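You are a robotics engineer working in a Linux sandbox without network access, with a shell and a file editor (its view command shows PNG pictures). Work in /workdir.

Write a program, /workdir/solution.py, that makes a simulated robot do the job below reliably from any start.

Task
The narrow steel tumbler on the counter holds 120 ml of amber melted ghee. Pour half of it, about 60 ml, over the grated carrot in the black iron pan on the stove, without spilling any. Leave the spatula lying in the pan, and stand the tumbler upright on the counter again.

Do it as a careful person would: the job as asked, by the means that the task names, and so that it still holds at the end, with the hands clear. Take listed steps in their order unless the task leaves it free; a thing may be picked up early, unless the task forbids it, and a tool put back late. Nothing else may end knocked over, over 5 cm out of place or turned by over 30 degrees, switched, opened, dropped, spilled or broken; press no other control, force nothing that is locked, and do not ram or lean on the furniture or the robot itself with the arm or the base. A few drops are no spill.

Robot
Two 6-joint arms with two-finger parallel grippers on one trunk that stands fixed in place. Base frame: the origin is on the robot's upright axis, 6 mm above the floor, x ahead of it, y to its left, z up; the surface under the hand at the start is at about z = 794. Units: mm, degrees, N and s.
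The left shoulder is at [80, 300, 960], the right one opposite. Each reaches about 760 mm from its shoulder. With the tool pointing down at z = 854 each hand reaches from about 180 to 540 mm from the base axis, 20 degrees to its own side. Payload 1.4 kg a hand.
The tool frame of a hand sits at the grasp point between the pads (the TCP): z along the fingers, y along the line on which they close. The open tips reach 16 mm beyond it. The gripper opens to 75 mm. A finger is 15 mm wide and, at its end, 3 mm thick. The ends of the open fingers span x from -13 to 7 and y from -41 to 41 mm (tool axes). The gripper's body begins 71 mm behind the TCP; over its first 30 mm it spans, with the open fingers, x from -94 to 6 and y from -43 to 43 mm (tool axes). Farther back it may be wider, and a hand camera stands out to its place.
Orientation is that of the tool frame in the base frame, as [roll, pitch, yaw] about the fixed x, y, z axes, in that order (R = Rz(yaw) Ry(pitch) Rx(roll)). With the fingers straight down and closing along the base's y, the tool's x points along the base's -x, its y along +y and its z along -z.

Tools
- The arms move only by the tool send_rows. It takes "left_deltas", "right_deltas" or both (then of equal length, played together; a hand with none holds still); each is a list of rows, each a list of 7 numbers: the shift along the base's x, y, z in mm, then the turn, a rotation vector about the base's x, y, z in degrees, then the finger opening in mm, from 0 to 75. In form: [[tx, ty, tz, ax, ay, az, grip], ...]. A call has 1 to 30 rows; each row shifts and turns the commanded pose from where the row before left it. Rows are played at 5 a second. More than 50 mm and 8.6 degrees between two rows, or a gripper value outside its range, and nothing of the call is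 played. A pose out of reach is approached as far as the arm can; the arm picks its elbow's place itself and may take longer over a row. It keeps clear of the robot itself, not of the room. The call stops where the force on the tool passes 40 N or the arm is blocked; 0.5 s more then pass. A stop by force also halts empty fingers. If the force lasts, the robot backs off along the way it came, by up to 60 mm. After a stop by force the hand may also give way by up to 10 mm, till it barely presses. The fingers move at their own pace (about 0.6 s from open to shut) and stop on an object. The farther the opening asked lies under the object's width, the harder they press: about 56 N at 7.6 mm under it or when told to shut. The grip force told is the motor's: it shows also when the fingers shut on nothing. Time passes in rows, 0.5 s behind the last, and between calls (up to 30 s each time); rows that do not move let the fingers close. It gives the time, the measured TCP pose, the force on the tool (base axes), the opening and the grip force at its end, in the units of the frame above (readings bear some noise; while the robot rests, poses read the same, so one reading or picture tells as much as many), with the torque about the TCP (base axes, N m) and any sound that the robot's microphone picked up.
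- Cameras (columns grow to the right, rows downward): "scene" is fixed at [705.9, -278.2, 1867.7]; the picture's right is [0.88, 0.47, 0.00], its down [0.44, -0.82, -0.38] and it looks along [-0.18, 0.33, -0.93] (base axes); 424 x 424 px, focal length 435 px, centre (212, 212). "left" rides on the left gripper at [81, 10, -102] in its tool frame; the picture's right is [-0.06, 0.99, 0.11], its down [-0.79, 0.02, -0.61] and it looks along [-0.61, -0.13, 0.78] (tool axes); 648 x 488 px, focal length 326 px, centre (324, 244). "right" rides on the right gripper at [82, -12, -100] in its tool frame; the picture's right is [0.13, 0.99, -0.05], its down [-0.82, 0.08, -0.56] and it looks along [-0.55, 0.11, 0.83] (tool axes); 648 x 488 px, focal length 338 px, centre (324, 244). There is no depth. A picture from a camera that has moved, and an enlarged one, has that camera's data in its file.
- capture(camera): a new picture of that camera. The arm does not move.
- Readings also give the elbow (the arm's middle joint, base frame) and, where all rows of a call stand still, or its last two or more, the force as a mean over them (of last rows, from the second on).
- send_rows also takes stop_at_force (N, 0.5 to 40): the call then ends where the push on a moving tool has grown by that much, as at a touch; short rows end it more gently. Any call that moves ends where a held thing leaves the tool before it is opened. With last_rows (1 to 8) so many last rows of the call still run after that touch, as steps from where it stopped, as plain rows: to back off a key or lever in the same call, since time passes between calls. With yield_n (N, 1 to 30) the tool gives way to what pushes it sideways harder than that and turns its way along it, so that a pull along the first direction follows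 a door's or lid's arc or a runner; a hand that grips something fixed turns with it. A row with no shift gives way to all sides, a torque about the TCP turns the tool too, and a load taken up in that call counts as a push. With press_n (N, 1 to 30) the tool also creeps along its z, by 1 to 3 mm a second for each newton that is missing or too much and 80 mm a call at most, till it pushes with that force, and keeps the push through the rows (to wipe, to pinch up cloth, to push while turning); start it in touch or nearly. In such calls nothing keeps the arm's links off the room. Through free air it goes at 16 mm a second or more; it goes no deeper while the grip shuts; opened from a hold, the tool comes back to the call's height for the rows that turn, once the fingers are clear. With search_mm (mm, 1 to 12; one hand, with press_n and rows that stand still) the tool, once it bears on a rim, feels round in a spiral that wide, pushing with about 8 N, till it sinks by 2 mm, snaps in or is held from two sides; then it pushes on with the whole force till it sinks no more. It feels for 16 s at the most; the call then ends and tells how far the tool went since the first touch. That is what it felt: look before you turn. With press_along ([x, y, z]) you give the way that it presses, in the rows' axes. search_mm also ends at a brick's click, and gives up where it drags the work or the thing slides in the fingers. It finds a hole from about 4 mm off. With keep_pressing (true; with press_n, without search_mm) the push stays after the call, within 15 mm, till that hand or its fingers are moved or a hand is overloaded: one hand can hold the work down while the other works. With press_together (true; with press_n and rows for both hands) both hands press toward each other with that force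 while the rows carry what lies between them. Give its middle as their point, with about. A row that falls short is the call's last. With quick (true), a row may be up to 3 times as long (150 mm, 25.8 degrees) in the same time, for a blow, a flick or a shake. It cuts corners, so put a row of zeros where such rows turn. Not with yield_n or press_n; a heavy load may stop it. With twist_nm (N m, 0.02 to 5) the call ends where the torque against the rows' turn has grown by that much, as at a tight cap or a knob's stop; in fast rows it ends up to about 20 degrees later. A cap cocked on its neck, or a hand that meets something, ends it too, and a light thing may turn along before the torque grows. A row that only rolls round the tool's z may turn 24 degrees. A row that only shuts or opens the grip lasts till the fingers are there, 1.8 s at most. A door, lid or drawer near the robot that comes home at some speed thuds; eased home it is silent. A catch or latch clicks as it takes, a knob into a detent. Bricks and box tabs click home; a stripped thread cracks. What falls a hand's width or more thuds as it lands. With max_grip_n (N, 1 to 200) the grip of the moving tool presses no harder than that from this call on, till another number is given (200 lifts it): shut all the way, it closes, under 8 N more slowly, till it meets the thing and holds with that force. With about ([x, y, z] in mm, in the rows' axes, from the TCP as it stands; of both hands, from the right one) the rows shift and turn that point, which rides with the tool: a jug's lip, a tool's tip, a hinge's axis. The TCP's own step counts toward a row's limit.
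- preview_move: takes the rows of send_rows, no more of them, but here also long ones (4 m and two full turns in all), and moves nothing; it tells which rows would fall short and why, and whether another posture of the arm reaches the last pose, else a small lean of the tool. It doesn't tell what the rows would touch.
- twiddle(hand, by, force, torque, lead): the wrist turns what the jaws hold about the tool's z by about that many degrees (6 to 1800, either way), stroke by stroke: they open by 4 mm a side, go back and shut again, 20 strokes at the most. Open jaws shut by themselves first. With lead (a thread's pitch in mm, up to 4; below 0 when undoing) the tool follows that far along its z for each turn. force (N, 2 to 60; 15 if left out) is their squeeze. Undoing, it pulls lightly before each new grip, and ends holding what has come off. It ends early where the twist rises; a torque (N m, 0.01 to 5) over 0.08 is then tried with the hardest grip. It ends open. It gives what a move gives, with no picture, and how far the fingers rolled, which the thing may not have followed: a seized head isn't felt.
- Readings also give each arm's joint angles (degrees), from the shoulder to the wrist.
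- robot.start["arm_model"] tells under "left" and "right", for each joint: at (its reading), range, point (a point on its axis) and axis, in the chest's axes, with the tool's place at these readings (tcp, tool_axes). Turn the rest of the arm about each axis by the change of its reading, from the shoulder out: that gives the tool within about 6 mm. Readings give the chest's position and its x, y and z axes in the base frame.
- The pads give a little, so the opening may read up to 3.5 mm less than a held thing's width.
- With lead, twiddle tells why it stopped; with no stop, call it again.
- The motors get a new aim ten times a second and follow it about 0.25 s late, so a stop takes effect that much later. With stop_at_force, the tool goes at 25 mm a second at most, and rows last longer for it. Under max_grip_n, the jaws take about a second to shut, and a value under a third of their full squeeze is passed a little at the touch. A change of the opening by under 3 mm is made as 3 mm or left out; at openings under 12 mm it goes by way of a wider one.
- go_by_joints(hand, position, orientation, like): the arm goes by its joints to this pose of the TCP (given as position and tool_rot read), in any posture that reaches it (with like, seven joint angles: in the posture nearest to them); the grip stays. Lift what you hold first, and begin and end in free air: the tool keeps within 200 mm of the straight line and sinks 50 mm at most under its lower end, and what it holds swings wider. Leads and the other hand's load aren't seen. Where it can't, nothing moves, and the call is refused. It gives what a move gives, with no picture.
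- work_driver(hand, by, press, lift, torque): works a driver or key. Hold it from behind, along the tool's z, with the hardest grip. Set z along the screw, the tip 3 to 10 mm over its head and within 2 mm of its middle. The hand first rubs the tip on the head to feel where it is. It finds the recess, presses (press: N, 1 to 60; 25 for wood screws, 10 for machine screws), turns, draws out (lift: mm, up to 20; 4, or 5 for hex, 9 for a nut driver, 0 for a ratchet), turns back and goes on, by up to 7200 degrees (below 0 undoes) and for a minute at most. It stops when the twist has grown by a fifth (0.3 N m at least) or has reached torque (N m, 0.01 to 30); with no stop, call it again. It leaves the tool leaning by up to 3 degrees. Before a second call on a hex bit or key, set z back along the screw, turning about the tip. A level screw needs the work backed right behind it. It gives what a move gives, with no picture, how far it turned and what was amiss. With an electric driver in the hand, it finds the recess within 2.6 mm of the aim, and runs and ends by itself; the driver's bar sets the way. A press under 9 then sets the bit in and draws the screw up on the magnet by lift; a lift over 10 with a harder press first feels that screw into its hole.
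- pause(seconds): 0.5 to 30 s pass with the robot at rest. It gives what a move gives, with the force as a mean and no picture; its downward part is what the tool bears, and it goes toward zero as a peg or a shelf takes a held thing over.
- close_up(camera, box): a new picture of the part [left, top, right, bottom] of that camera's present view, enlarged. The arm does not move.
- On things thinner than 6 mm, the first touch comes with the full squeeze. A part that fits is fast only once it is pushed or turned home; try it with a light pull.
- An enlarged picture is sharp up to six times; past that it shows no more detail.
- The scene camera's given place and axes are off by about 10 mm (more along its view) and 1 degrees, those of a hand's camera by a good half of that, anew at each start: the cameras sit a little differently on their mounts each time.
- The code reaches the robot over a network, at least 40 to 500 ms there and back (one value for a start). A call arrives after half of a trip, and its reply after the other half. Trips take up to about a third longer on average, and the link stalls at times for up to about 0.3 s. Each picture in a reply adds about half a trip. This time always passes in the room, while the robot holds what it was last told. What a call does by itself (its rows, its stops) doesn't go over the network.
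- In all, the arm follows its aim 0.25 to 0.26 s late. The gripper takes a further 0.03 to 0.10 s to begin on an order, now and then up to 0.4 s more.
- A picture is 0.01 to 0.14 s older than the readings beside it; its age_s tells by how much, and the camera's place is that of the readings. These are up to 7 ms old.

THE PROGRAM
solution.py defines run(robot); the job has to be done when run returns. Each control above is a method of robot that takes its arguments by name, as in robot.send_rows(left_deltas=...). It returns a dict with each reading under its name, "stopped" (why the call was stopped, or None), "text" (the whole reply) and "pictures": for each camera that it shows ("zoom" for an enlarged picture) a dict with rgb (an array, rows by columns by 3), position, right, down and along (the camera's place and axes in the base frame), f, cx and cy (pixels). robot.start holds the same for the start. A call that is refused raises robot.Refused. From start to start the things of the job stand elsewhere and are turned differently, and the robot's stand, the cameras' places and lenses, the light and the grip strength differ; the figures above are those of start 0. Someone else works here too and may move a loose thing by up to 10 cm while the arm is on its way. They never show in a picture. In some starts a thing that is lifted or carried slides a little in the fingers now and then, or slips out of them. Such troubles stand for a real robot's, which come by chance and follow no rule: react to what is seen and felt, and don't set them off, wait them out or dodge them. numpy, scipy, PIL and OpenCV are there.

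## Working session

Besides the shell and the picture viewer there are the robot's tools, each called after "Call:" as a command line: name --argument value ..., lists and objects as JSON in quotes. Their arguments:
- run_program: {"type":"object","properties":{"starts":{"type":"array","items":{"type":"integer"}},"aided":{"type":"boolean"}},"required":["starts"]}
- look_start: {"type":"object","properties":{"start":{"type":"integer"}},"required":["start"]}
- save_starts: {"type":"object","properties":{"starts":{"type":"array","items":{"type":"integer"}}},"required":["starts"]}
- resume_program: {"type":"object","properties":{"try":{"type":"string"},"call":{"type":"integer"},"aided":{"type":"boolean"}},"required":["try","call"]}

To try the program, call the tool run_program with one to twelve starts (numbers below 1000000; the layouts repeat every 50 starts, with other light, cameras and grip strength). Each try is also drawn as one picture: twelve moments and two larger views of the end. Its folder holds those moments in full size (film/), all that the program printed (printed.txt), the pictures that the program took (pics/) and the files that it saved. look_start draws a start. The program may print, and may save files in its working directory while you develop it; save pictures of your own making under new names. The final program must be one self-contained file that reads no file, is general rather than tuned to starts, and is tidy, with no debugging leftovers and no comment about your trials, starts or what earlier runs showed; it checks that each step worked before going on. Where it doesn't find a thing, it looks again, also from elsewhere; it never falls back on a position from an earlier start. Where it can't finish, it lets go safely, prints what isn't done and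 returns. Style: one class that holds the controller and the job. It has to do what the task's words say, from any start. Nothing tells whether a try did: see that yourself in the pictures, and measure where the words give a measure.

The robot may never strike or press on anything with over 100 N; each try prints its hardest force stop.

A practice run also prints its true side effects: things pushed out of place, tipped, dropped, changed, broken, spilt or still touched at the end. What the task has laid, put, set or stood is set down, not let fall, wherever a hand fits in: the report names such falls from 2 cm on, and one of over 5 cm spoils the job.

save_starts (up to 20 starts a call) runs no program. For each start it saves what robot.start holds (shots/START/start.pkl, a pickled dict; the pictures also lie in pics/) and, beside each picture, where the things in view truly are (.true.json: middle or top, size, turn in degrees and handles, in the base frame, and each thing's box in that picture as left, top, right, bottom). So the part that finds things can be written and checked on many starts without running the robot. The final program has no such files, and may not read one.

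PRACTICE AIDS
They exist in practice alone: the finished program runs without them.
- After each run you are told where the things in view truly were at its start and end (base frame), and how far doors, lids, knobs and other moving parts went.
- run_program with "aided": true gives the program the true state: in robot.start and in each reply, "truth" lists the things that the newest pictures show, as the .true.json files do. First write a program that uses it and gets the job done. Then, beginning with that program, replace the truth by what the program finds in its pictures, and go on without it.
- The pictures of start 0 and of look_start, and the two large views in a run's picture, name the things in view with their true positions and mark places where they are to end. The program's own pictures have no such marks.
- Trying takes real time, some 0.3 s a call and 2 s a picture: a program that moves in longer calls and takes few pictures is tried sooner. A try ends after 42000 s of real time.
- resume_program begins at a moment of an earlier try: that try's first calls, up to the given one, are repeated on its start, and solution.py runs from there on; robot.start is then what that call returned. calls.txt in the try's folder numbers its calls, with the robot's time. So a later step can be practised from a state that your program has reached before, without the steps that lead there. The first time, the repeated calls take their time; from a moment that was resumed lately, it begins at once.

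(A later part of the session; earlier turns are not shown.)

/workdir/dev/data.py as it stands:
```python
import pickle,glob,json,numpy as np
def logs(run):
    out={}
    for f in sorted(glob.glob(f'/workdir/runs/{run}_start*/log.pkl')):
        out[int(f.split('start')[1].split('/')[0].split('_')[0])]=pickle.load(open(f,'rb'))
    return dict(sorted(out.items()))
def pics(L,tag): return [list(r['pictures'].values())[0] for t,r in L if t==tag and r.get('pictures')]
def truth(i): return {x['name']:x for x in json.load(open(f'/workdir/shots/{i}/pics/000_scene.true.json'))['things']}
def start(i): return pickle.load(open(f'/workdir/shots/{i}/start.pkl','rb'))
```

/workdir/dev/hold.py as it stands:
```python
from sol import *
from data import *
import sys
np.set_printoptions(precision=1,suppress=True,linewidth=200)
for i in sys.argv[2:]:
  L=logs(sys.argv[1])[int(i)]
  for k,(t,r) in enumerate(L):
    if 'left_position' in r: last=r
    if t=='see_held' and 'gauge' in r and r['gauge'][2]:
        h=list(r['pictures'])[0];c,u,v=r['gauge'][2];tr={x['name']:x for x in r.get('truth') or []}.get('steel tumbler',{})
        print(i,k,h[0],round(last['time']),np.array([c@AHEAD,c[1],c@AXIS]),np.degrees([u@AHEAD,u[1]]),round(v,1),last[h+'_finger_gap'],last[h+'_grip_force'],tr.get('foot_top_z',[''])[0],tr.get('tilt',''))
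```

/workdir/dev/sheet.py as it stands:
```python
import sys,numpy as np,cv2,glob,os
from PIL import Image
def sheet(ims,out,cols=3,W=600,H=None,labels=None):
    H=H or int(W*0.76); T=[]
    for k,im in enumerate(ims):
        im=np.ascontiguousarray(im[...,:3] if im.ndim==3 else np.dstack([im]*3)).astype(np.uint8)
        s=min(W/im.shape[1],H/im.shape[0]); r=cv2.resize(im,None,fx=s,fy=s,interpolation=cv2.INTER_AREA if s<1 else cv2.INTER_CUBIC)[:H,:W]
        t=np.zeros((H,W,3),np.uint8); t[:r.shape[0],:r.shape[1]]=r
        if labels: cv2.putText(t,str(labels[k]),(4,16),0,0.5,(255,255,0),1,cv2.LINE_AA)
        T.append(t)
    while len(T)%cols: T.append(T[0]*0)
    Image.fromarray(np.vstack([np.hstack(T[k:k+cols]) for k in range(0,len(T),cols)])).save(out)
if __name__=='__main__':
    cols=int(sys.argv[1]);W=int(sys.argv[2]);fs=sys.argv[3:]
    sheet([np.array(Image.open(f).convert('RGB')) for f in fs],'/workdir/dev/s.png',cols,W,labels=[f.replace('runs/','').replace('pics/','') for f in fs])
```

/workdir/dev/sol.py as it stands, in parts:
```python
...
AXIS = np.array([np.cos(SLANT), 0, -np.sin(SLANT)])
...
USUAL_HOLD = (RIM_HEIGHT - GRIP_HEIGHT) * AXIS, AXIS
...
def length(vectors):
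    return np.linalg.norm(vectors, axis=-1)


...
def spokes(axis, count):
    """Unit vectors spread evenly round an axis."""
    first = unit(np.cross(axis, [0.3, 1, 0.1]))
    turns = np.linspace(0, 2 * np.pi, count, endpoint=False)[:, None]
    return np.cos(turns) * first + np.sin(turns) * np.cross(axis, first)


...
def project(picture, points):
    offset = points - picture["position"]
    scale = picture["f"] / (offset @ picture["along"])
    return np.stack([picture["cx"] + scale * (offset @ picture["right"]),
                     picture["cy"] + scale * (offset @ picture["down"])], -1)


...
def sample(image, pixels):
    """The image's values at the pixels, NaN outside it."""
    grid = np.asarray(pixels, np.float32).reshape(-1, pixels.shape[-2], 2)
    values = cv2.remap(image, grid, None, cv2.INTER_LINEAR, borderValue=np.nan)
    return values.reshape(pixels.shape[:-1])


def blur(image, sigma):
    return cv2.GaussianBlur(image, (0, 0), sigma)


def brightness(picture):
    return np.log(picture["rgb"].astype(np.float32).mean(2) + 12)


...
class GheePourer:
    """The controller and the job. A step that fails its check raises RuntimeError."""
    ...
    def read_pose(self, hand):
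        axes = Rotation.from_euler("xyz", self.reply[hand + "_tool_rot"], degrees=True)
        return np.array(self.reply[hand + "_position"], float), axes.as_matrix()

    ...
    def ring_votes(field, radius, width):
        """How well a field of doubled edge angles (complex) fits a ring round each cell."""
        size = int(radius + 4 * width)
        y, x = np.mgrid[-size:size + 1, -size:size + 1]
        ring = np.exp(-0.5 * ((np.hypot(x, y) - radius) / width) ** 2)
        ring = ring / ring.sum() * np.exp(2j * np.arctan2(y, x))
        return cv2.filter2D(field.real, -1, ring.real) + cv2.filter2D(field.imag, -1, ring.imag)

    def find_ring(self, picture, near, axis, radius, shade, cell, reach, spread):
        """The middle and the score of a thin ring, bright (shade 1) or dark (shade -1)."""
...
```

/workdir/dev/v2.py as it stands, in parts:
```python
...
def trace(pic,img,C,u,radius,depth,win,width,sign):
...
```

```bash
cd /workdir/dev; cat > tr.sh <<'E'
#!/bin/bash
# tr.sh RUN START pattern [from to]
awk -v a=${4:-0} -v b=${5:-9999} '$1>=a && $1<=b' ../runs/$1_start$2/trace.txt | grep -E "$3" | sed -E 's/ +/ /g; s/\[ /[/g; s/ \]/]/g; s/sag \[[^]]*\]//; s/\(\) ->//' | cut -c1-190
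E
chmod +x tr.sh; python hold.py 009 12 4 35 16 1 3;  ./tr.sh 009 12 "gauge_tilted|see_over|best_pour.*\[|room (.|1.|-.*)$"
```

```text
12 22 l 28 [-1.1  0.1 34.4] [1. 0.] 118.4 63.1 43.4 799.0 0
12 26 l 31 [-1.1  0.1 34.3] [ 1. -0.] 118.9 63.1 43.7 811.0 1
12 49 l 73 [-2.3  0.8 35. ] [0.4 1.2] 114.9 62.7 40.9 830.0 1
12 79 l 114 [-0.9 -0.2 36.3] [ 1.5 -0.6] 116.4 62.7 40.5 799.0 0
12 83 l 117 [-0.7  0.2 35.7] [ 1.7 -0.5] 116.3 62.7 40.5 808.0 1
12 107 l 164 [-3.1  0.1 47.3] [-1.1  0.3] 88.4 59.7 35.4 843.0 4
12 141 r 205 [-1.8 -0.  34.2] [0.7 0.4] 89.0 62.7 44.2 799.0 0
12 145 r 208 [-1.6 -0.4 34.3] [0.8 0.3] 89.0 62.7 43.9 810.0 1
12 193 r 266 [-3.6 -0.8 43.8] [-1.4 -0.1] 64.0 60.2 42.2 841.0 2
4 22 r 30 [-0.6  0.6 37.4] [0.1 1. ] 120.0 62.4 42.8 799.0 1
4 26 r 34 [-0.6  0.1 37.4] [0.1 0.8] 119.7 62.4 42.8 812.0 1
4 30 r 43 [-0.4  0.4 37.6] [0.7 0.5] 116.1 62.4 42.7 832.0 2
4 65 l 96 [-0.6  0.3 34.1] [0.8 0.1] 119.1 63.0 41.3 799.0 0
4 68 l 98 [-0.6  0.  34. ] [1.  0.1] 119.4 63.0 42.1 811.0 1
4 79 l 121 [-0.7  0.  34.1] [ 0.5 -0.2] 117.8 63.0 41.7 836.0 2
4 122 l 177 [-1.3  0.7 35.1] [0.6 1.4] 118.8 63.0 43.2 799.0 1
4 126 l 180 [-1.2  0.4 34.7] [0.7 1.3] 119.3 63.0 42.7 809.0 1
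4 137 l 202 [-0.6  1.6 23.5] [1.1 2.5] 139.3 63.0 42.9 839.0 3
4 154 l 221 [-0.9  0.4 35.4] [1.8 1.1] 118.0 62.7 43.0 851.0 2
4 194 l 276 [-0.7  0.1 37. ] [-0.1  0.2] 119.2 62.4 43.8 799.0 0
4 198 l 280 [-0.8  0.2 36.8] [-0.   0.2] 119.6 62.4 43.4 810.0 1
4 217 l 316 [-0.5  1.  26.3] [0.5 1.3] 115.6 62.4 43.5 845.0 2
4 256 l 371 [ 0.2  0.3 33.3] [1.1 0. ] 96.5 63.0 43.0 799.0 0
4 260 l 375 [ 0.1  0.  33.5] [ 1.1 -0. ] 96.6 63.0 43.7 812.0 1
4 280 l 412 [ 0.1 -0.2 33.7] [ 1. -0.] 64.6 63.0 43.1 849.0 1
35 22 r 29 [ 0.2 -0.2 36.1] [ 0. -0.] 119.9 62.0 40.0 807.0 0
35 26 r 32 [ 0.3 -0.4 35.8] [ 0.2 -0.1] 120.5 62.0 39.8 820.0 1
35 58 r 90 [-6.1  0.7 55.5] [-16.9   1.5] 98.0 56.0 44.9 861.0 19
35 93 r 140 [-0.7  0.1 35.3] [ 0.5 -0.2] 76.7 61.6 38.7 807.0 0
35 97 r 143 [-0.2 -0.4 35.2] [ 0.6 -0.2] 76.6 61.6 39.1 821.0 1
35 134 r 203 [ 0.8  0.6 56.5] [-1.8  0.6] 74.4 56.0 35.3 865.0 3
16 20 l 22 [ 0.6 -0.4 36. ] [ 0.6 -0.8] 119.4 61.9 45.4 808.0 1
16 24 l 25 [ 0.7 -0.6 35.8] [ 0.7 -0.8] 118.9 61.9 44.7 818.0 1
16 58 l 70 [ 0.6 -0.1 36.7] [ 0.6 -0.5] 60.9 61.9 44.8 839.0 0
1 30 r 40 [-1.2 -0.5 36.2] [ 0.  -0.4] 141.0 59.8 42.1 798.0 0
1 34 r 44 [-2.5 -1.7 42.7] [-2.  -1.4] 139.0 58.8 36.7 812.0 2
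1 38 r 48 [-1.6 -2.2 43.9] [-1.2 -1.8] 136.1 58.8 36.2 821.0 1
1 76 r 106 [ 0.6 -1.2 25.6] [ 0.7 -1.6] 140.8 61.5 41.4 797.0 1
1 80 r 110 [ 1.2 -0.5 25.2] [ 0.8 -1.3] 141.6 61.5 41.7 815.0 0
1 124 r 171 [-1.8 -1.3 33.6] [-1.3 -1.2] 140.2 60.3 42.0 797.0 1
1 128 r 175 [-1.1 -1.2 37. ] [-0.1 -1.1] 134.2 60.3 42.3 807.0 1
1 132 r 179 [-2.6 -0.6 43.6] [-1.2 -0.5] 119.2 60.3 41.9 821.0 1
1 167 r 233 [-3.5 -0.7 44.1] [-1.6 -0.5] 120.2 60.3 41.4 797.0 0
1 171 r 237 [-2.1 -1.9 35.3] [-1.1 -1.8] 137.8 60.3 41.3 798.0 2
1 175 r 242 [-2.6 -0.2 44.3] [-1.6 -0.5] 120.0 60.3 41.6 828.0 0
3 22 r 30 [ 0.5  0.8 34.5] [0.8 1.1] 120.0 62.9 39.9 808.0 0
3 26 r 34 [ 0.7  0.3 34.1] [1. 1.] 120.4 62.9 40.1 822.0 1
3 30 r 40 [ 0.2 -1.  36.1] [ 0.8 -2.4] 119.3 61.8 33.2 839.0 2
3 65 l 88 [-0.4  0.7 37.7] [0.3 1.1] 117.3 61.4 40.3 808.0 1
3 69 l 92 [-0.7  0.4 36.9] [0.2 0.8] 118.7 61.4 39.4 820.0 1
3 108 l 156 [-1.8 -0.2 55. ] [-3.3  0.2] 66.1 58.1 35.3 843.0 3
3 144 l 207 [-0.1 -0.3 34.8] [ 0.8 -0. ] 65.5 61.8 39.9 808.0 0
3 148 l 211 [ 0.2  0.1 35. ] [ 0.7 -0.1] 65.7 61.8 39.2 822.0 0
7 t7 best_pour(left -1) -> (82.36 (-1 70 -20 [673.1 90.7 1092.1])) 
7 t7 best_pour(left 1) -> (88.93 (1 78 -20 [673.1 80.7 1102.1])) 
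7 t7 best_pour(right -1) -> (55.55 (-1 85 -20 [703.1 110.7 1092.1])) 
7 t7 best_pour(right 1) -> (55.53 (1 85 -20 [663.1 60.7 1092.1])) 
13 t21 move(left [-68.2 374.4 993.6 77.3 46.2 115.]) -> err [-4.5 2.6 -3.]  room 19
26 t31 best_pour(left 1) -> (80.04 (1 85 -20 [673.1 90.7 1112.1])) 
31 t43 gauge_tilted ([19.1 -0.1 -20.4] u[0.4 33. 46.9] 132.46) tilt 35.1 read 31.5
32 t43 see_over_pan stand [395.3 -16.1 805.5] shift [-9.9 -16.6 25.8] lean [-3.6 2. -1.7] gap 62.7
32 t43 best_pour(left 1) -> (84.01 (1 85 -20 [663.1 80.7 1102.1])) 
35 t48 gauge_tilted ([19.4 -0.2 -20.5] u[-3.3 38.6 42.2] 130.27) tilt 42.7 read 39.4 land [-116.9 61.4]
36 t48 see_over_pan stand [395.3 -16.1 805.5] shift [-8.7 -14.8 19.4] lean [-3.3 1. -1.5] gap 62.7
36 t48 best_pour(left 1) -> (87.56 (1 85 -20 [673.1 80.7 1102.1])) 
39 t51 gauge_tilted 
40 t51 gauge_tilted 
41 t51 gauge_tilted 
66 t95 best_pour(left -1) -> (81.87 (-1 70 -20 [663.7 91.3 1102.1])) 
66 t95 best_pour(left 1) -> (88.98 (1 78 -20 [673.8 81.4 1102.1])) 
66 t95 best_pour(right -1) -> (47.86 (-1 92 -20 [663.7 91.3 1102.1])) 
66 t95 best_pour(right 1) -> (45.52 (1 85 -20 [664. 61.3 1092.1])) 
83 t117 best_pour(left 1) -> (77.26 (1 85 -20 [673.7 91.4 1112.1])) 
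88 t132 gauge_tilted ([21.6 -0.7 -20.9] u[3. 31.6 47.7] 135.97) tilt 34.1 read 33.4
89 t132 see_over_pan stand [415.9 -77. 808.5] shift [-10.4 -17.8 28.9] lean [-1.9 3.1 0.9] gap 61.5
89 t132 best_pour(left 1) -> (87.42 (1 85 -20 [673.8 81.4 1092.1])) 
92 t137 gauge_tilted 
93 t137 gauge_tilted 
94 t137 gauge_tilted ([21.5 -0.8 -20.8] u[-1.5 37. 43.7] 133.49) tilt 41.0 read 43.0 land [-104.9 55.6]
95 t137 see_over_pan stand [415.9 -77. 808.5] shift [-19.8 -21.2 46.9] lean [-0.9 3.4 3.1] gap 61.5
95 t137 best_pour(left 1) -> (90.75 (1 85 -20 [673.8 81.4 1092.1])) 
97 t141 gauge_tilted 
98 t141 gauge_tilted 
99 t141 gauge_tilted 
126 t187 best_pour(left -1) -> (87.62 (-1 70 -20 [674.4 92.1 1092.1])) 
126 t187 best_pour(left 1) -> (91.84 (1 78 -20 [674.4 82.1 1092.1])) 
126 t187 best_pour(right -1) -> (72.13 (-1 92 -20 [674.4 92.1 1102.1])) 
126 t187 best_pour(right 1) -> (71.96 (1 92 -20 [664.4 62.1 1102.1])) 
145 t208 best_pour(right 1) -> (76.94 (1 92 -20 [664.4 72.1 1102.1])) 
150 t218 gauge_tilted ([23. -0. -26.2] u[-0.2 40.9 40.1] 85.08) tilt 45.3 read 44.9
151 t218 see_over_pan stand [410.7 -73.6 805.7] shift [-19.3 -4.1 17.8] lean [1. -1.8 -1.6] gap 61.9
151 t218 best_pour(right 1) -> (74.54 (1 85 -20 [664.4 62.1 1102.1])) 
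155 t224 gauge_tilted ([22.9 0.2 -25.9] u[-2.9 43.6 37.] 84.27) tilt 49.6 read 49.3 land [-122.9 -22.4]
156 t224 see_over_pan stand [410.7 -73.6 805.7] shift [-18.5 -3.5 16.5] lean [0.8 -1.1 -1.] gap 61.9
156 t224 best_pour(right 1) -> (76.58 (1 85 -20 [664.4 72.1 1092.1])) 
159 t227 gauge_tilted ([23. 0.1 -26.] u[-3.6 46.5 33.3] 83.40) tilt 54.2 read 54.7 land [-88.8 2.5]
161 t230 gauge_tilted ([23.3 -0.1 -26.] u[-3.7 48.2 30.7] 82.85) tilt 57.4 read 58.6 land [-77. 8.3]
163 t233 gauge_tilted ([18.1 2. -20.1] u[-2.3 51.4 25.2] 92.67) tilt 63.7 read 62.7 land [-65.2 15.6]
165 t234 gauge_tilted ([19.1 -2.3 -21.2] u[-6.5 50.2 26.9] 86.60) tilt 61.9 read 64.1 land [-63.9 15.8]
167 t236 gauge_tilted ([17.5 0.2 -19.4] u[-4.1 52.8 21.8] 74.81) tilt 67.4 read 67.0 land [-65.1 15.9]
169 t237 gauge_tilted ([17.5 0.4 -19.5] u[-3.8 52.8 22.] 69.36) tilt 67.2 read 67.0 land [-62.5 14.1]
171 t239 gauge_tilted ([17.4 0.3 -19.2] u[-3.5 52.7 22.2] 67.96) tilt 67.1 read 67.0 land [-62.6 14.1]
173 t240 gauge_tilted ([17.5 0.3 -19.4] u[-4. 52.8 21.8] 64.97) tilt 67.4 read 67.0 land [-62.3 14.1]
175 t242 gauge_tilted ([17.4 0.2 -19.3] u[-3.5 52.9 21.6] 65.87) tilt 67.6 read 67.0 land [-62.5 14.]
177 t243 gauge_tilted 
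178 t243 gauge_tilted 
179 t243 gauge_tilted ([18.3 -2.9 -20.6] u[-7.2 51.5 24.] 66.06) tilt 65.2 read 67.1 land [-63.7 14.4]
181 t245 gauge_tilted ([18. 0.2 -19.2] u[-3.5 53.3 20.8] 60.69) tilt 68.6 read 68.3 land [-67.1 13.7]
183 t247 gauge_tilted ([18. 0.2 -19.1] u[-1.8 53.4 20.6] 63.47) tilt 68.7 read 68.3 land [-64.8 13.1]
185 t248 gauge_tilted ([18.5 -2.1 -21.1] u[-7.9 51.5 23.8] 58.83) tilt 65.4 read 67.8 land [-64.4 15.2]
```

```bash
cd /workdir/dev; cat > crop.py <<'E'
from sol import *
from data import *
from sheet import sheet
import sys
np.set_printoptions(precision=1,suppress=True,linewidth=200)
import functools
@functools.cache
def LOG(run,i): return pickle.load(open(f'/workdir/runs/{run}_start{i}/log.pkl','rb'))
if __name__=='__main__':
  ims=[];lab=[]
  for a in sys.argv[2:]:
    i,k=map(int,a.split(':'));L=LOG(sys.argv[1],i)
    name,args,res,held=L[k][1]['gauge'];p=args[0];im=(255*(p['rgb']/255)**.8).astype(np.uint8).copy()
    rim,axis=USUAL_HOLD if held else args[1:3]
    c=project(p,rim);r=int(length(project(p,rim+48*spokes(axis,4)[0])-c));ims.append(cv2.getRectSubPix(im,(2*r,2*r),tuple(c)));lab.append(a)
  sheet(ims,'s.png',min(len(ims),5),360,360,lab)
E
python crop.py 009 12:35 12:39 12:97 12:161 12:177 4:137 4:217 1:30 1:76 1:132; ./tr.sh 009 4 "gauge_tilted|see_over|room (.|1.|-.*)$"; ./tr.sh 009 35 "gauge_tilted|see_over|room (.|1.|-.*)$"
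```

```text
73 t110 gauge_tilted 
74 t110 gauge_tilted 
75 t110 gauge_tilted 
131 t191 gauge_tilted 
132 t191 gauge_tilted 
133 t191 gauge_tilted 
203 t290 gauge_tilted ([20.5 -0.2 -19.7] u[-3.5 31.5 47.7] 134.54) tilt 33.4 read 41.2
204 t290 see_over_pan stand [417.1 150.1 818.] shift [-9.4 10.8 -0.2] lean [5.2 1.5 5.8] gap 62.4
207 t296 gauge_tilted 
208 t296 gauge_tilted 
209 t296 gauge_tilted 
265 t386 gauge_tilted ([17. -1.2 -15.9] u[-6. 35. 45.] 116.19) tilt 38.5 read 48.2
266 t386 see_over_pan stand [421.8 150.5 818.1] shift [-34.2 -13.4 78.9] lean [8.5 -0.9 5.6] gap 63.0
270 t393 gauge_tilted 
271 t393 gauge_tilted 
272 t393 gauge_tilted 
31 t45 gauge_tilted ([26.2 -0.1 -29.] u[-9.9 -32.8 45.9] 116.01) tilt 36.7 read 39.1
32 t45 see_over_pan stand [353.9 -359.2 809.8] shift [-22.8 -7.5 54.1] lean [-5.8 -5.4 0.8] gap 61.2
36 t51 gauge_tilted ([26.4 -0.4 -29.6] u[-3. -38.7 42.1] 116.48) tilt 42.6 read 46.2 land [-138.2 -42.1]
37 t51 see_over_pan stand [353.9 -359.2 809.8] shift [-20.5 -14.3 54.5] lean [-5.8 -4.8 0.7] gap 61.2
40 t55 gauge_tilted ([26.6 -0.4 -29.5] u[-3.3 -41.8 39.] 114.55) tilt 47.0 read 50.6 land [-111.4 -25.1]
42 t58 gauge_tilted ([26.4 -0.2 -29.1] u[-3.3 -46. 34.] 114.69) tilt 53.5 read 55.8 land [-98.1 -13.1]
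43 t61 move(right [30.9 521.6 1213.4 19.3 1.6 -115.] 6) -> err [3.2 1.1 -13.6]  room 15
44 t61 gauge_tilted ([26.7 -0.3 -29.4] u[-6.3 -47.8 31.] 110.29) tilt 57.2 read 58.5 land [-81.3 -0.3]
46 t64 gauge_tilted ([19.4 0.8 -21.4] u[-5.3 -50.3 26.9] 110.62) tilt 61.9 read 63.3 land [-73.9 5.1]
48 t67 gauge_tilted 
49 t67 gauge_tilted 
50 t67 gauge_tilted 
102 t158 gauge_tilted ([29.9 -0.2 -29.8] u[-2.1 -39.7 41.2] 80.87) tilt 43.8 read 50.4
103 t158 see_over_pan stand [393.3 -230.7 811.3] shift [-24.9 -9.4 69.4] lean [-7.1 -3.2 -2.3] gap 60.4
106 t163 gauge_tilted ([29.9 -0.3 -30.] u[2. -47.3 32.3] 74.85) tilt 55.5 read 59.2 land [-113.5 -30.5]
107 t163 see_over_pan stand [393.3 -230.7 811.3] shift [-25.2 -11.5 54.4] lean [-5.1 -2.6 0.] gap 60.4
109 t166 gauge_tilted ([23.5 1.4 -22.4] u[7.1 -47.6 31.1] 92.36) tilt 56.8 read 61.5 land [-85.3 5.7]
111 t170 gauge_tilted ([24.2 1.2 -22.5] u[3.7 -50.9 26.] 86.37) tilt 62.8 read 65.1 land [-64.7 20.5]
113 t173 gauge_tilted 
114 t173 gauge_tilted ([26.4 3.1 -24.7] u[2. -52.7 22.4] 73.19) tilt 66.7 read 68.0 land [-60. 21.9]
116 t175 gauge_tilted ([26.8 0.6 -26.] u[1.8 -52.5 22.8] 68.87) tilt 66.3 read 67.9 land [-58.4 18.6]
118 t177 gauge_tilted ([27.2 0.9 -26.1] u[1.6 -52.4 23.2] 65.98) tilt 65.9 read 67.9 land [-59.3 18.3]
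120 t179 gauge_tilted ([26.8 0.5 -25.9] u[1.8 -52.6 22.6] 65.92) tilt 66.6 read 67.9 land [-59.1 17.9]
122 t180 gauge_tilted ([27.9 0.9 -26.6] u[2.6 -52.4 23.1] 63.56) tilt 66.0 read 68.5 land [-58.8 21.3]
124 t182 gauge_tilted ([26.9 0.4 -25.8] u[2. -52.8 22.1] 63.29) tilt 67.1 read 68.5 land [-58.3 20.1]
126 t184 gauge_tilted ([26.3 0. -25.9] u[1.2 -52.7 22.4] 60.24) tilt 66.7 read 69.0 land [-57.9 20.6]
```

View /workdir/dev/s.png

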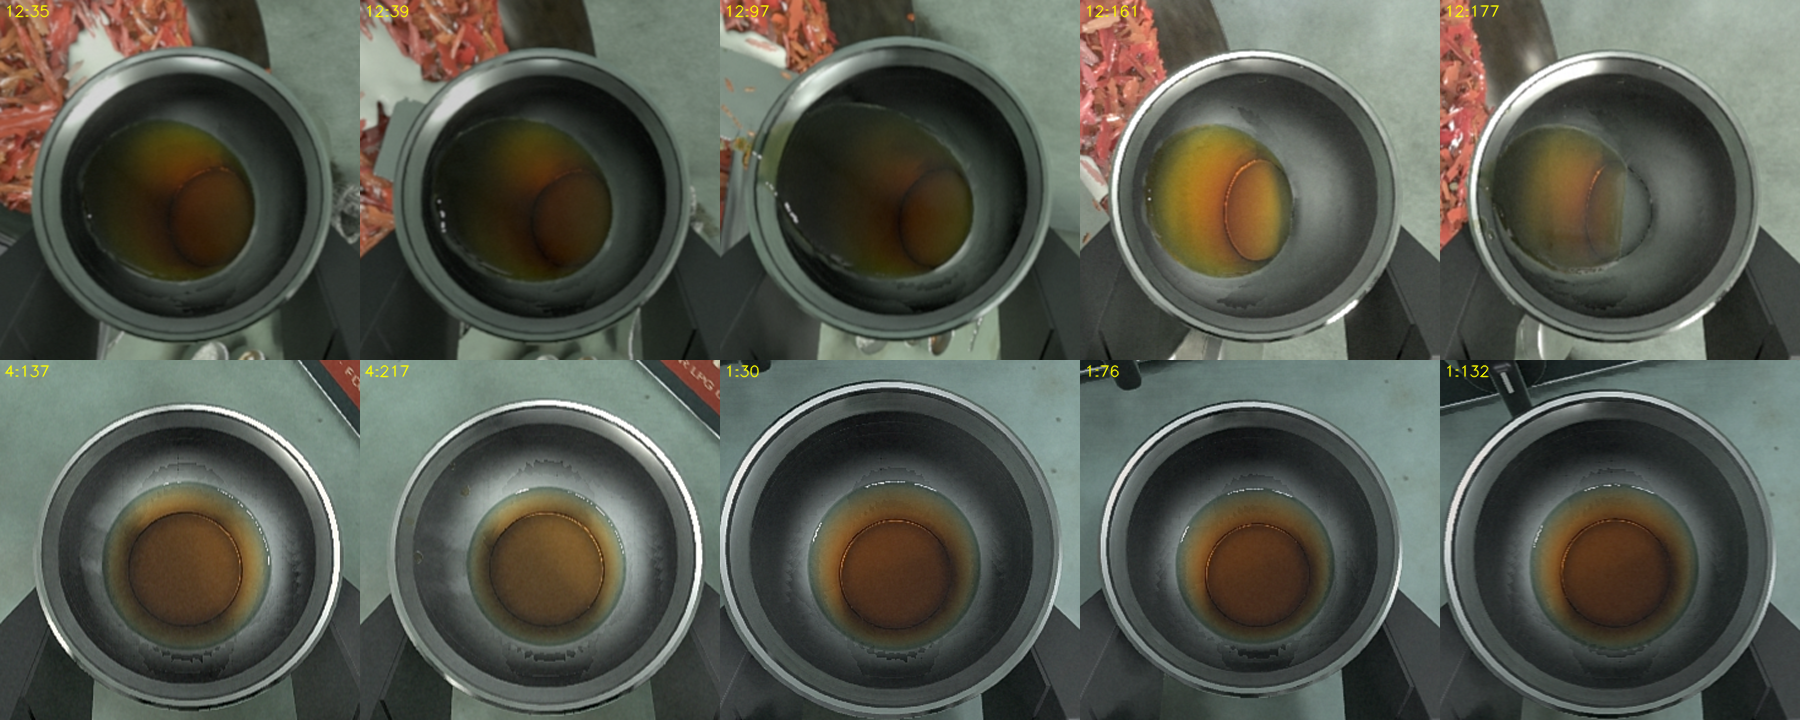

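```bash
cd /workdir/dev; cat > mkset.py <<'E'
# collect all rim pictures: (label, kind, picture, near, axis, extra)
from crop import *
import glob,re
out=[]
for f in sorted(glob.glob('/workdir/runs/0*_start*/log.pkl')):
    run,i=re.search(r'runs/(\d+)_start(\d+)',f).groups()
    if int(run)<8: continue
    L=pickle.load(open(f,'rb'))
    class R: start=L[0][1]
    s=GheePourer(R);held=None;hand=None;lastk=-5
    for k,(t,r) in enumerate(L):
        if 'left_position' in r and not (r.get('args') or {}).get('camera'): s.reply=r
        tr={x['name']:x for x in r.get('truth') or []}.get('steel tumbler')
        if 'gauge' in r:
            name,args,res,h=r['gauge'];cam=r['args']['camera']
            if cam!='scene': hand=cam;held=h
            out.append(dict(lab=f'{run}:{i}:{k}',kind='scene' if cam=='scene' else 'tilted' if 'tilted' in name else 'held' if h else 'stand',pic=args[0],args=args[1:],held=h,res=res,truth=tr,gap=s.reply[(hand or 'left')+'_finger_gap'],pose=s.read_pose(hand or 'left'),hand=hand,t=s.reply['time']))
        elif t=='see_over_pan':
            out.append(dict(lab=f'{run}:{i}:{k}',kind='over',pic=r['pictures']['zoom'],held=held,truth=tr,pose=s.read_pose(hand),hand=hand,gap=s.reply[hand+'_finger_gap'],t=s.reply['time']))
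pickle.dump(out,open('set.pkl','wb'))
import collections;print(collections.Counter(d['kind'] for d in out))
E
python mkset.py; cat > t17.py <<'E'
from crop import *
D=pickle.load(open('set.pkl','rb'));s=GheePourer.__new__(GheePourer);ims=[];lab=[]
def unw(p,c,u,l):
    P=project(p,c+np.arange(42,28,-.15)[:,None,None]*spokes(u,440));ims.append(np.nan_to_num(255*(np.dstack([sample(p['rgb'][...,j].astype(np.float32),P) for j in range(3)])/255)**.7));lab.append(l);ims[-1][39,::16]=(255,0,0)
rs=np.random.default_rng(1)
for kind,n in(('tilted',12),('held',4),('stand',8),('scene',4),('over',12)):
    S=[d for d in D if d['kind']==kind]
    for j in rs.choice(len(S),n,replace=False):
        d=S[j];p=d['pic']
        if kind=='tilted': near,u=d['held'];sp=.25
        elif kind=='over': u=d['pose'][1]@d['held'][1];near=np.array(d['truth']['centre'])+48*u;sp=.05
        else: near,u=d['args'][:2];sp=d['args'][3]
        c,sc=s.find_ring(p,near,u,35.2,-1,.4,30,sp);unw(p,c,u,f"{d['lab']} {kind} {sc:.2f}")
sheet(ims,'s.png',4,440,94,lab)
E
python t17.py
```

```text
Counter({'stand': 159, 'tilted': 114, 'held': 74, 'scene': 35, 'over': 20})
```

View /workdir/dev/s.png

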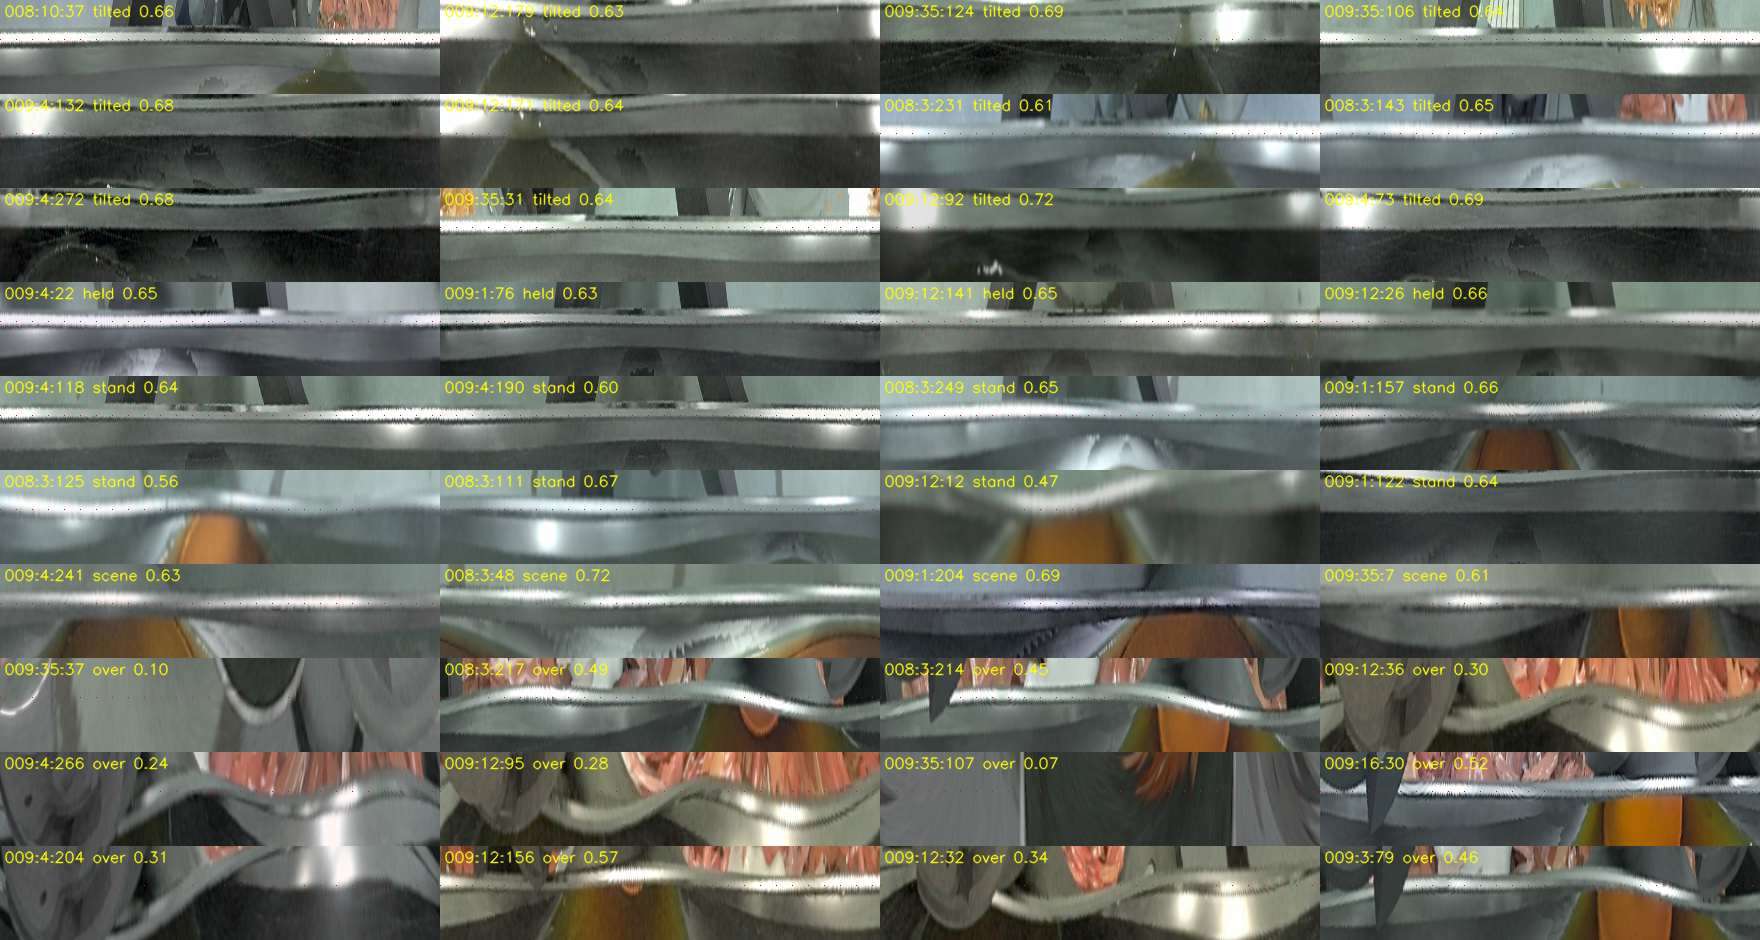

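```bash
cd /workdir/dev; cat > t18.py <<'E'
from crop import *
D=pickle.load(open('set.pkl','rb'));ims=[];lab=[]
for l in '008:10:29 009:12:31 009:12:150 009:4:73 009:35:31 009:35:102 009:16:29 009:3:74'.split():
    j=[k for k,d in enumerate(D) if d['lab']==l][0];d=D[j]
    ims.append(255*(d['pic']['rgb']/255)**.75);lab.append(l)
for l in '009:12:32 009:4:204 009:35:37 009:35:107'.split():
    d=[d for d in D if d['lab']==l][0];ims.append(255*(d['pic']['rgb']/255)**.75);lab.append(l);print(d['truth'])
sheet(ims,'s.png',4,470,354,lab)
E
python t18.py
```

```text
{'name': 'steel tumbler', 'centre': [585.0, 104.0, 1135.0], 'size': [74.0, 72.0, 98.0], 'yaw': 26.0, 'tilt': 36, 'foot_top_z': [1074.0, 1196.0]}
{'name': 'steel tumbler', 'centre': [616.0, 63.0, 1110.0], 'size': [74.0, 72.0, 98.0], 'yaw': 170.0, 'tilt': 38, 'foot_top_z': [1041.0, 1178.0]}
{'name': 'steel tumbler', 'centre': [629.0, -5.0, 1149.0], 'size': [74.0, 72.0, 98.0], 'yaw': 90.0, 'tilt': 43, 'foot_top_z': [1080.0, 1217.0]}
{'name': 'steel tumbler', 'centre': [646.0, 8.0, 1203.0], 'size': [74.0, 72.0, 98.0], 'yaw': 106.0, 'tilt': 58, 'foot_top_z': [1138.0, 1269.0]}
```

View /workdir/dev/s.png

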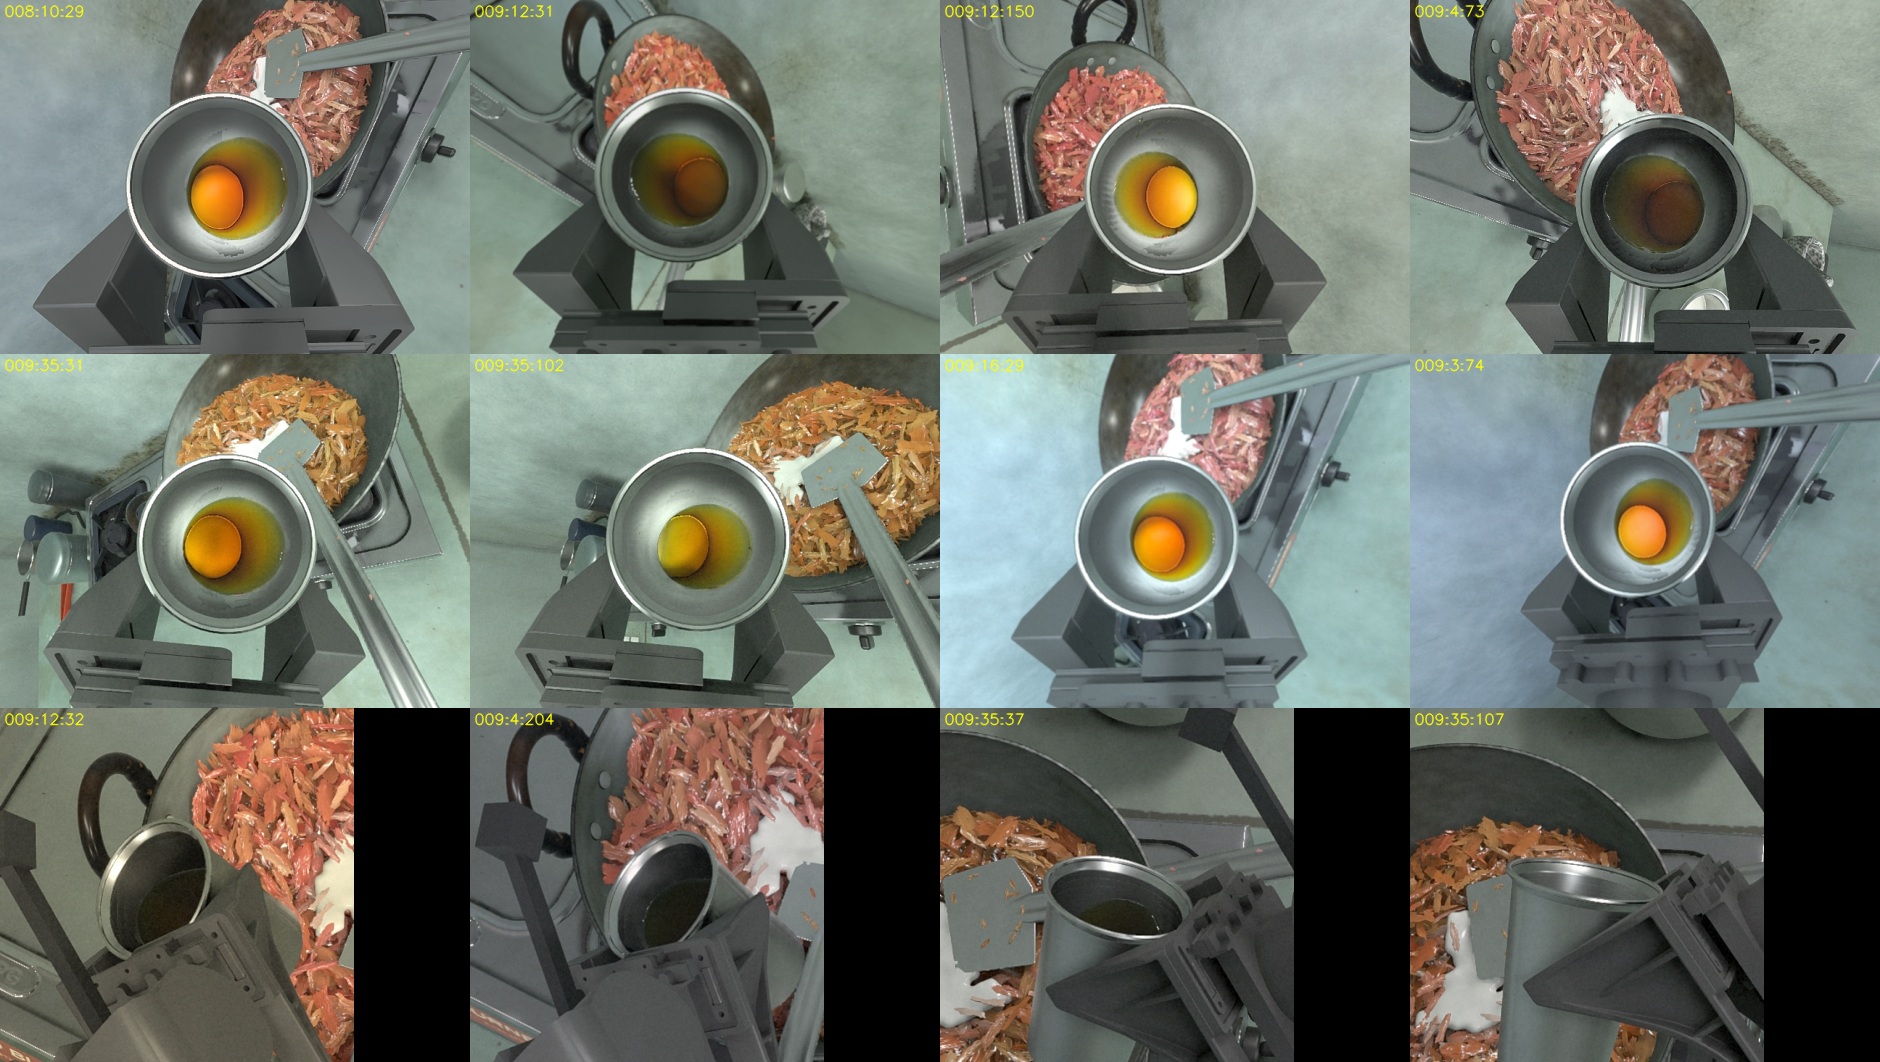

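```bash
cd /workdir/dev; cat > ev.py <<'E'
from crop import *
for i in sys.argv[2:]:
  L=LOG(sys.argv[1],int(i));out=[];gap={'left':75,'right':75};seen={}
  for k,(t,r) in enumerate(L):
    if any('deltas' in a or 'seconds' in a for a in r.get('args',())):
        for h in gap:
            g=r[h+'_finger_gap']
            if abs(g-gap[h])>.2: out.append(f"{k}{h[0]} {g}" if g<72 else '/')
            gap[h]=g
    for x in r.get('truth') or []:
        if x['name'] in('kadai pan','steel spatula'):
            c=np.array(x['centre']+[x['yaw']]);n=x['name'][6:9]
            if n in seen and abs(c-seen[n]).max()>0: out.append(f"[{k} {n} {c-seen[n]}]")
            seen[n]=c
  print(i,':',' '.join(out))
E
python ev.py 009 12 4 35 3 1 16;  ./tr.sh 009 3 " move" 70 110
```

```text
12 : 21l 63.1 28l 62.7 [55 spa [ 0.  0. -1.  0.]] / [57 spa [0. 0. 1. 0.]] [58 spa [ 0.  0. -1.  0.]] [61 spa [0. 1. 0. 0.]] 78l 62.7 85l 61.5 [85 spa [1. 0. 0. 0.]] [90 pan [1. 0. 0. 0.]] [90 spa [0. 1. 0. 0.]] [103 spa [ 0.  0.  0. -1.]] 104l 60.4 106l 59.7 / [120 pan [0. 1. 0. 0.]] [122 spa [0. 1. 0. 0.]] 140r 62.7 [146 spa [1. 0. 0. 0.]] 148r 61.9 [157 spa [0. 1. 0. 0.]] [158 pan [ 0.  0.  0. -1.]] 190r 61.0 191r 60.2 [192 spa [0. 1. 0. 0.]] [194 pan [1. 0. 0. 0.]] [195 spa [ 0.  0.  0. -1.]] /
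4 : 21r 62.4 / 64l 63.0 / 121l 63.0 150l 62.7 / 193l 62.4 [210 spa [ 0.  0. -1.  0.]] [212 spa [0. 0. 1. 0.]] [213 spa [ 0.  0. -1.  0.]] [215 spa [1. 0. 1. 0.]] [218 spa [ 0.  0. -1.  0.]] [227 spa [0. 1. 0. 0.]] / [234 spa [ 0.  0.  0. -1.]] [244 pan [1. 0. 0. 0.]] 255l 63.0 [257 spa [0. 1. 0. 0.]] [259 pan [0. 1. 0. 0.]] [275 spa [1. 0. 0. 0.]] [283 spa [0. 1. 0. 0.]] /
35 : / / 21r 62.0 29r 61.2 [43 pan [0. 1. 0. 0.]] 45r 60.8 52r 59.2 54r 58.8 55r 57.2 56r 56.0 [56 pan [1. 0. 0. 0.]] 59r 51.6 68r 51.2 / [71 spa [0. 1. 0. 0.]] [79 spa [1. 0. 0. 0.]] [80 spa [ 0.  0.  0. -1.]] 92r 61.6 98r 60.4 [110 spa [0. 1. 0. 0.]] 112r 59.2 131r 58.4 [131 spa [ 0.  0. -1.  0.]] 132r 56.8 [132 spa [1. 0. 0. 0.]] 133r 56.0 [133 spa [0. 0. 1. 0.]] / [149 pan [0. 1. 0. 0.]] [151 spa [0. 1. 0. 0.]]
3 : 21r 62.9 27r 62.2 28r 61.8 / 64l 61.4 72l 60.7 73l 60.3 87l 59.2 105l 58.1 [107 spa [ 0.  0. -1.  0.]] [111 spa [0. 1. 0. 0.]] / [118 spa [1. 0. 0. 0.]] [128 spa [ 0.  0.  0. -1.]] 143l 61.8 [148 spa [0. 1. 0. 0.]] /
1 : 29r 59.8 33r 58.8 / 75r 61.5 / 123r 60.3 / 166r 60.3 /
16 : 19l 61.9 [57 spa [ 0.  0.  0. -1.]] /
70 t97 move(left [-10.7 178.4 1102.6 62.5 -36.6 -115.] 20) -> err [2.5 -3.3 10.6]  room 92
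71 t100 move(left [-13.1 252.6 1331.3 37.2 -12.1 -115.] 20) -> err [-0.7 -0.8 -4.1]  room 128
72 t103 move(left [-3.5 436.3 1253.1 37.2 -12.1 -115.] 20) -> err [-1.8 -3.3 -3.5]  room 42
76 t108 move(left [-2.5 466.4 1240.5 34.6 -8.9 -115.] 8) -> err [0.2 -0.8 -0.4]  room 38
81 t115 move(left [-4. 490.2 1231.7 31.3 -1. -115.] 8) -> err [-0.1 0.9 0.8]  room 32
83 t118 move(left [-5.6 495.9 1229.8 29.7 6. -115.] 6) -> err [1.4 -0.3 -6.5]  room 23
85 t121 move(left [-7.5 496.5 1229.9 28.5 13.8 -115.] 6) -> err [2.2 -1.5 -6.4]  room 27
87 t124 move(left [-9.1 496.4 1232.2 27.3 20. -113.9] 6) -> err [1. -0.2 -1.8]  room 32
89 t127 move(left [-8.6 499.9 1230. 25. 20. -109.3] 6) -> err [0.8 -2.5 -5.]  room 30
91 t129 move(left [-8.6 500. 1229.7 24. 20. -107.4] 6) -> err [-0.4 -2.7 3.9]  room 35
99 t136 move(left [-8.7 500. 1230.1 23.7 20. -106.8] 6) -> err [-0.3 0.1 4.4]  room 35
101 t139 move(left [-6.6 491.6 1236.6 28.7 11.8 -115.] 12) -> err [-2.5 -0. 9.9]  room 37
102 t141 move(left [-3.6 486.8 1236.6 31.3 -1. -115.] 12) -> err [1.2 1.2 -6.4]  room 27
104 t146 move(left [-0.7 434.5 1260.8 36.8 -15.7 -115.]) -> err [3.3 0.5 2.8]  room 47
105 t149 move(left [-0.5 251.8 1249.5 36.3 -15.7 -115.3] 20) -> err [-3.8 -0.2 8.4]  room 107
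106 t153 move(left [-11.9 284.8 1031.2 52.3 -29.6 -115.2] 20) -> err [0.5 4. 6.7]  room 70
107 t156 move(left [-33.4 355.8 983. 67.5 -42.9 -115.] 20) -> err [1.2 1.7 -0.1]  room 45
110 t159 move(left [-34.1 355.9 971.5 68. -39.1 -115.1]) -> err [0. -0.5 1.2]  room 54
```

```bash
cd /workdir/dev; cat > t19.py <<'E'
from crop import *
import time
D=pickle.load(open('set.pkl','rb'));s=GheePourer.__new__(GheePourer)
def find_ring(self, picture, near, axis, radius, lines, cell, reach, spread, K=5, sat=.02):
        border = int(radius * (1 + spread) / cell) + 4
        steps = cell * np.arange(-border - reach // cell, border + reach // cell + 1)
        a, b = spokes(axis, 4)[:2]
        grid = near + steps[None, :, None] * a + steps[:, None, None] * b
        image = blur(sample(brightness(picture), project(picture, grid)),.5)
        sizes = np.arange(radius * (1 - spread), radius * (1 + spread), cell)
        inner = np.s_[border:-border, border:-border]
        votes=0
        for part,shade in lines:
            thin = blur(-cv2.morphologyEx(shade*image, cv2.MORPH_TOPHAT, cv2.getStructuringElement(cv2.MORPH_ELLIPSE,(K,K))),1)
            xx, yy, xy = (np.nan_to_num(cv2.Sobel(thin, -1, *order)) / 4 for order in ((2, 0), (0, 2), (1, 1)))
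            line, field = np.maximum(xx + yy, 0), xx - yy + 2j * xy
            field *= line / (line + sat) / (abs(field) + 1e-6)
            votes = votes+np.array([self.ring_votes(field, part*size / cell, 1)[inner] for size in sizes])/len(lines)
        k, row, column = np.unravel_index(votes.argmax(), votes.shape)
        eye = picture["position"]; m=votes.max((1,2))
        return eye + (grid[inner][row, column] - eye) * radius / sizes[k], votes.max(), m[abs(np.arange(len(m))-k)>3].max(initial=0)
if __name__=='__main__':
  S=[d for d in D if d['kind'] in('tilted','held')][::2]
  for name,lines,K,sat in(('bead',((1,1),),5,.02),('groove',((.962,-1),),5,.02),('both',((1,1),(.962,-1)),5,.02),('both3',((1,1),(.962,-1)),3,.02),('both.05',((1,1),(.962,-1)),5,.05)):
    R=[]
    for d in S:
        c,a,b=find_ring(s,d['pic'],USUAL_HOLD[0]+5*AXIS,d['held'][1],36.2,lines,.6,15,.25,K,sat)
        R.append((c@AXIS-(35+(62.7-d['gap'])/.28),a,b/a))
    R=np.array(R);print(name,'U err',np.percentile(R[:,0],[0,5,25,50,75,95,100]),'score',100*np.percentile(R[:,1],[0,5,50]),'2nd',100*np.percentile(R[:,2],[50,95,100]))
E
python t19.py
```

```text
bead U err [-15.1  -3.5  -1.7  -0.1   1.    3.2   5.7] score [24.1 36.3 54.1] 2nd [57.5 71.4 83.5]
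groove U err [-18.6 -17.2  -2.9  -0.1   1.2   4.3   5.9] score [20.2 22.2 31.6] 2nd [ 81.7  97.3 100. ]
both U err [-14.7  -3.9  -1.7  -0.1   0.9   3.2   5.7] score [21.2 33.6 40. ] 2nd [59.1 72.5 80.7]
both3 U err [-15.1  -3.8  -1.7  -0.1   0.9   3.2   5.7] score [12.7 20.2 30.1] 2nd [53.8 66.  86.9]
both.05 U err [-14.7  -3.9  -1.7  -0.1   0.9   3.2   5.7] score [15.9 25.1 31. ] 2nd [57.3 69.5 79.9]
```

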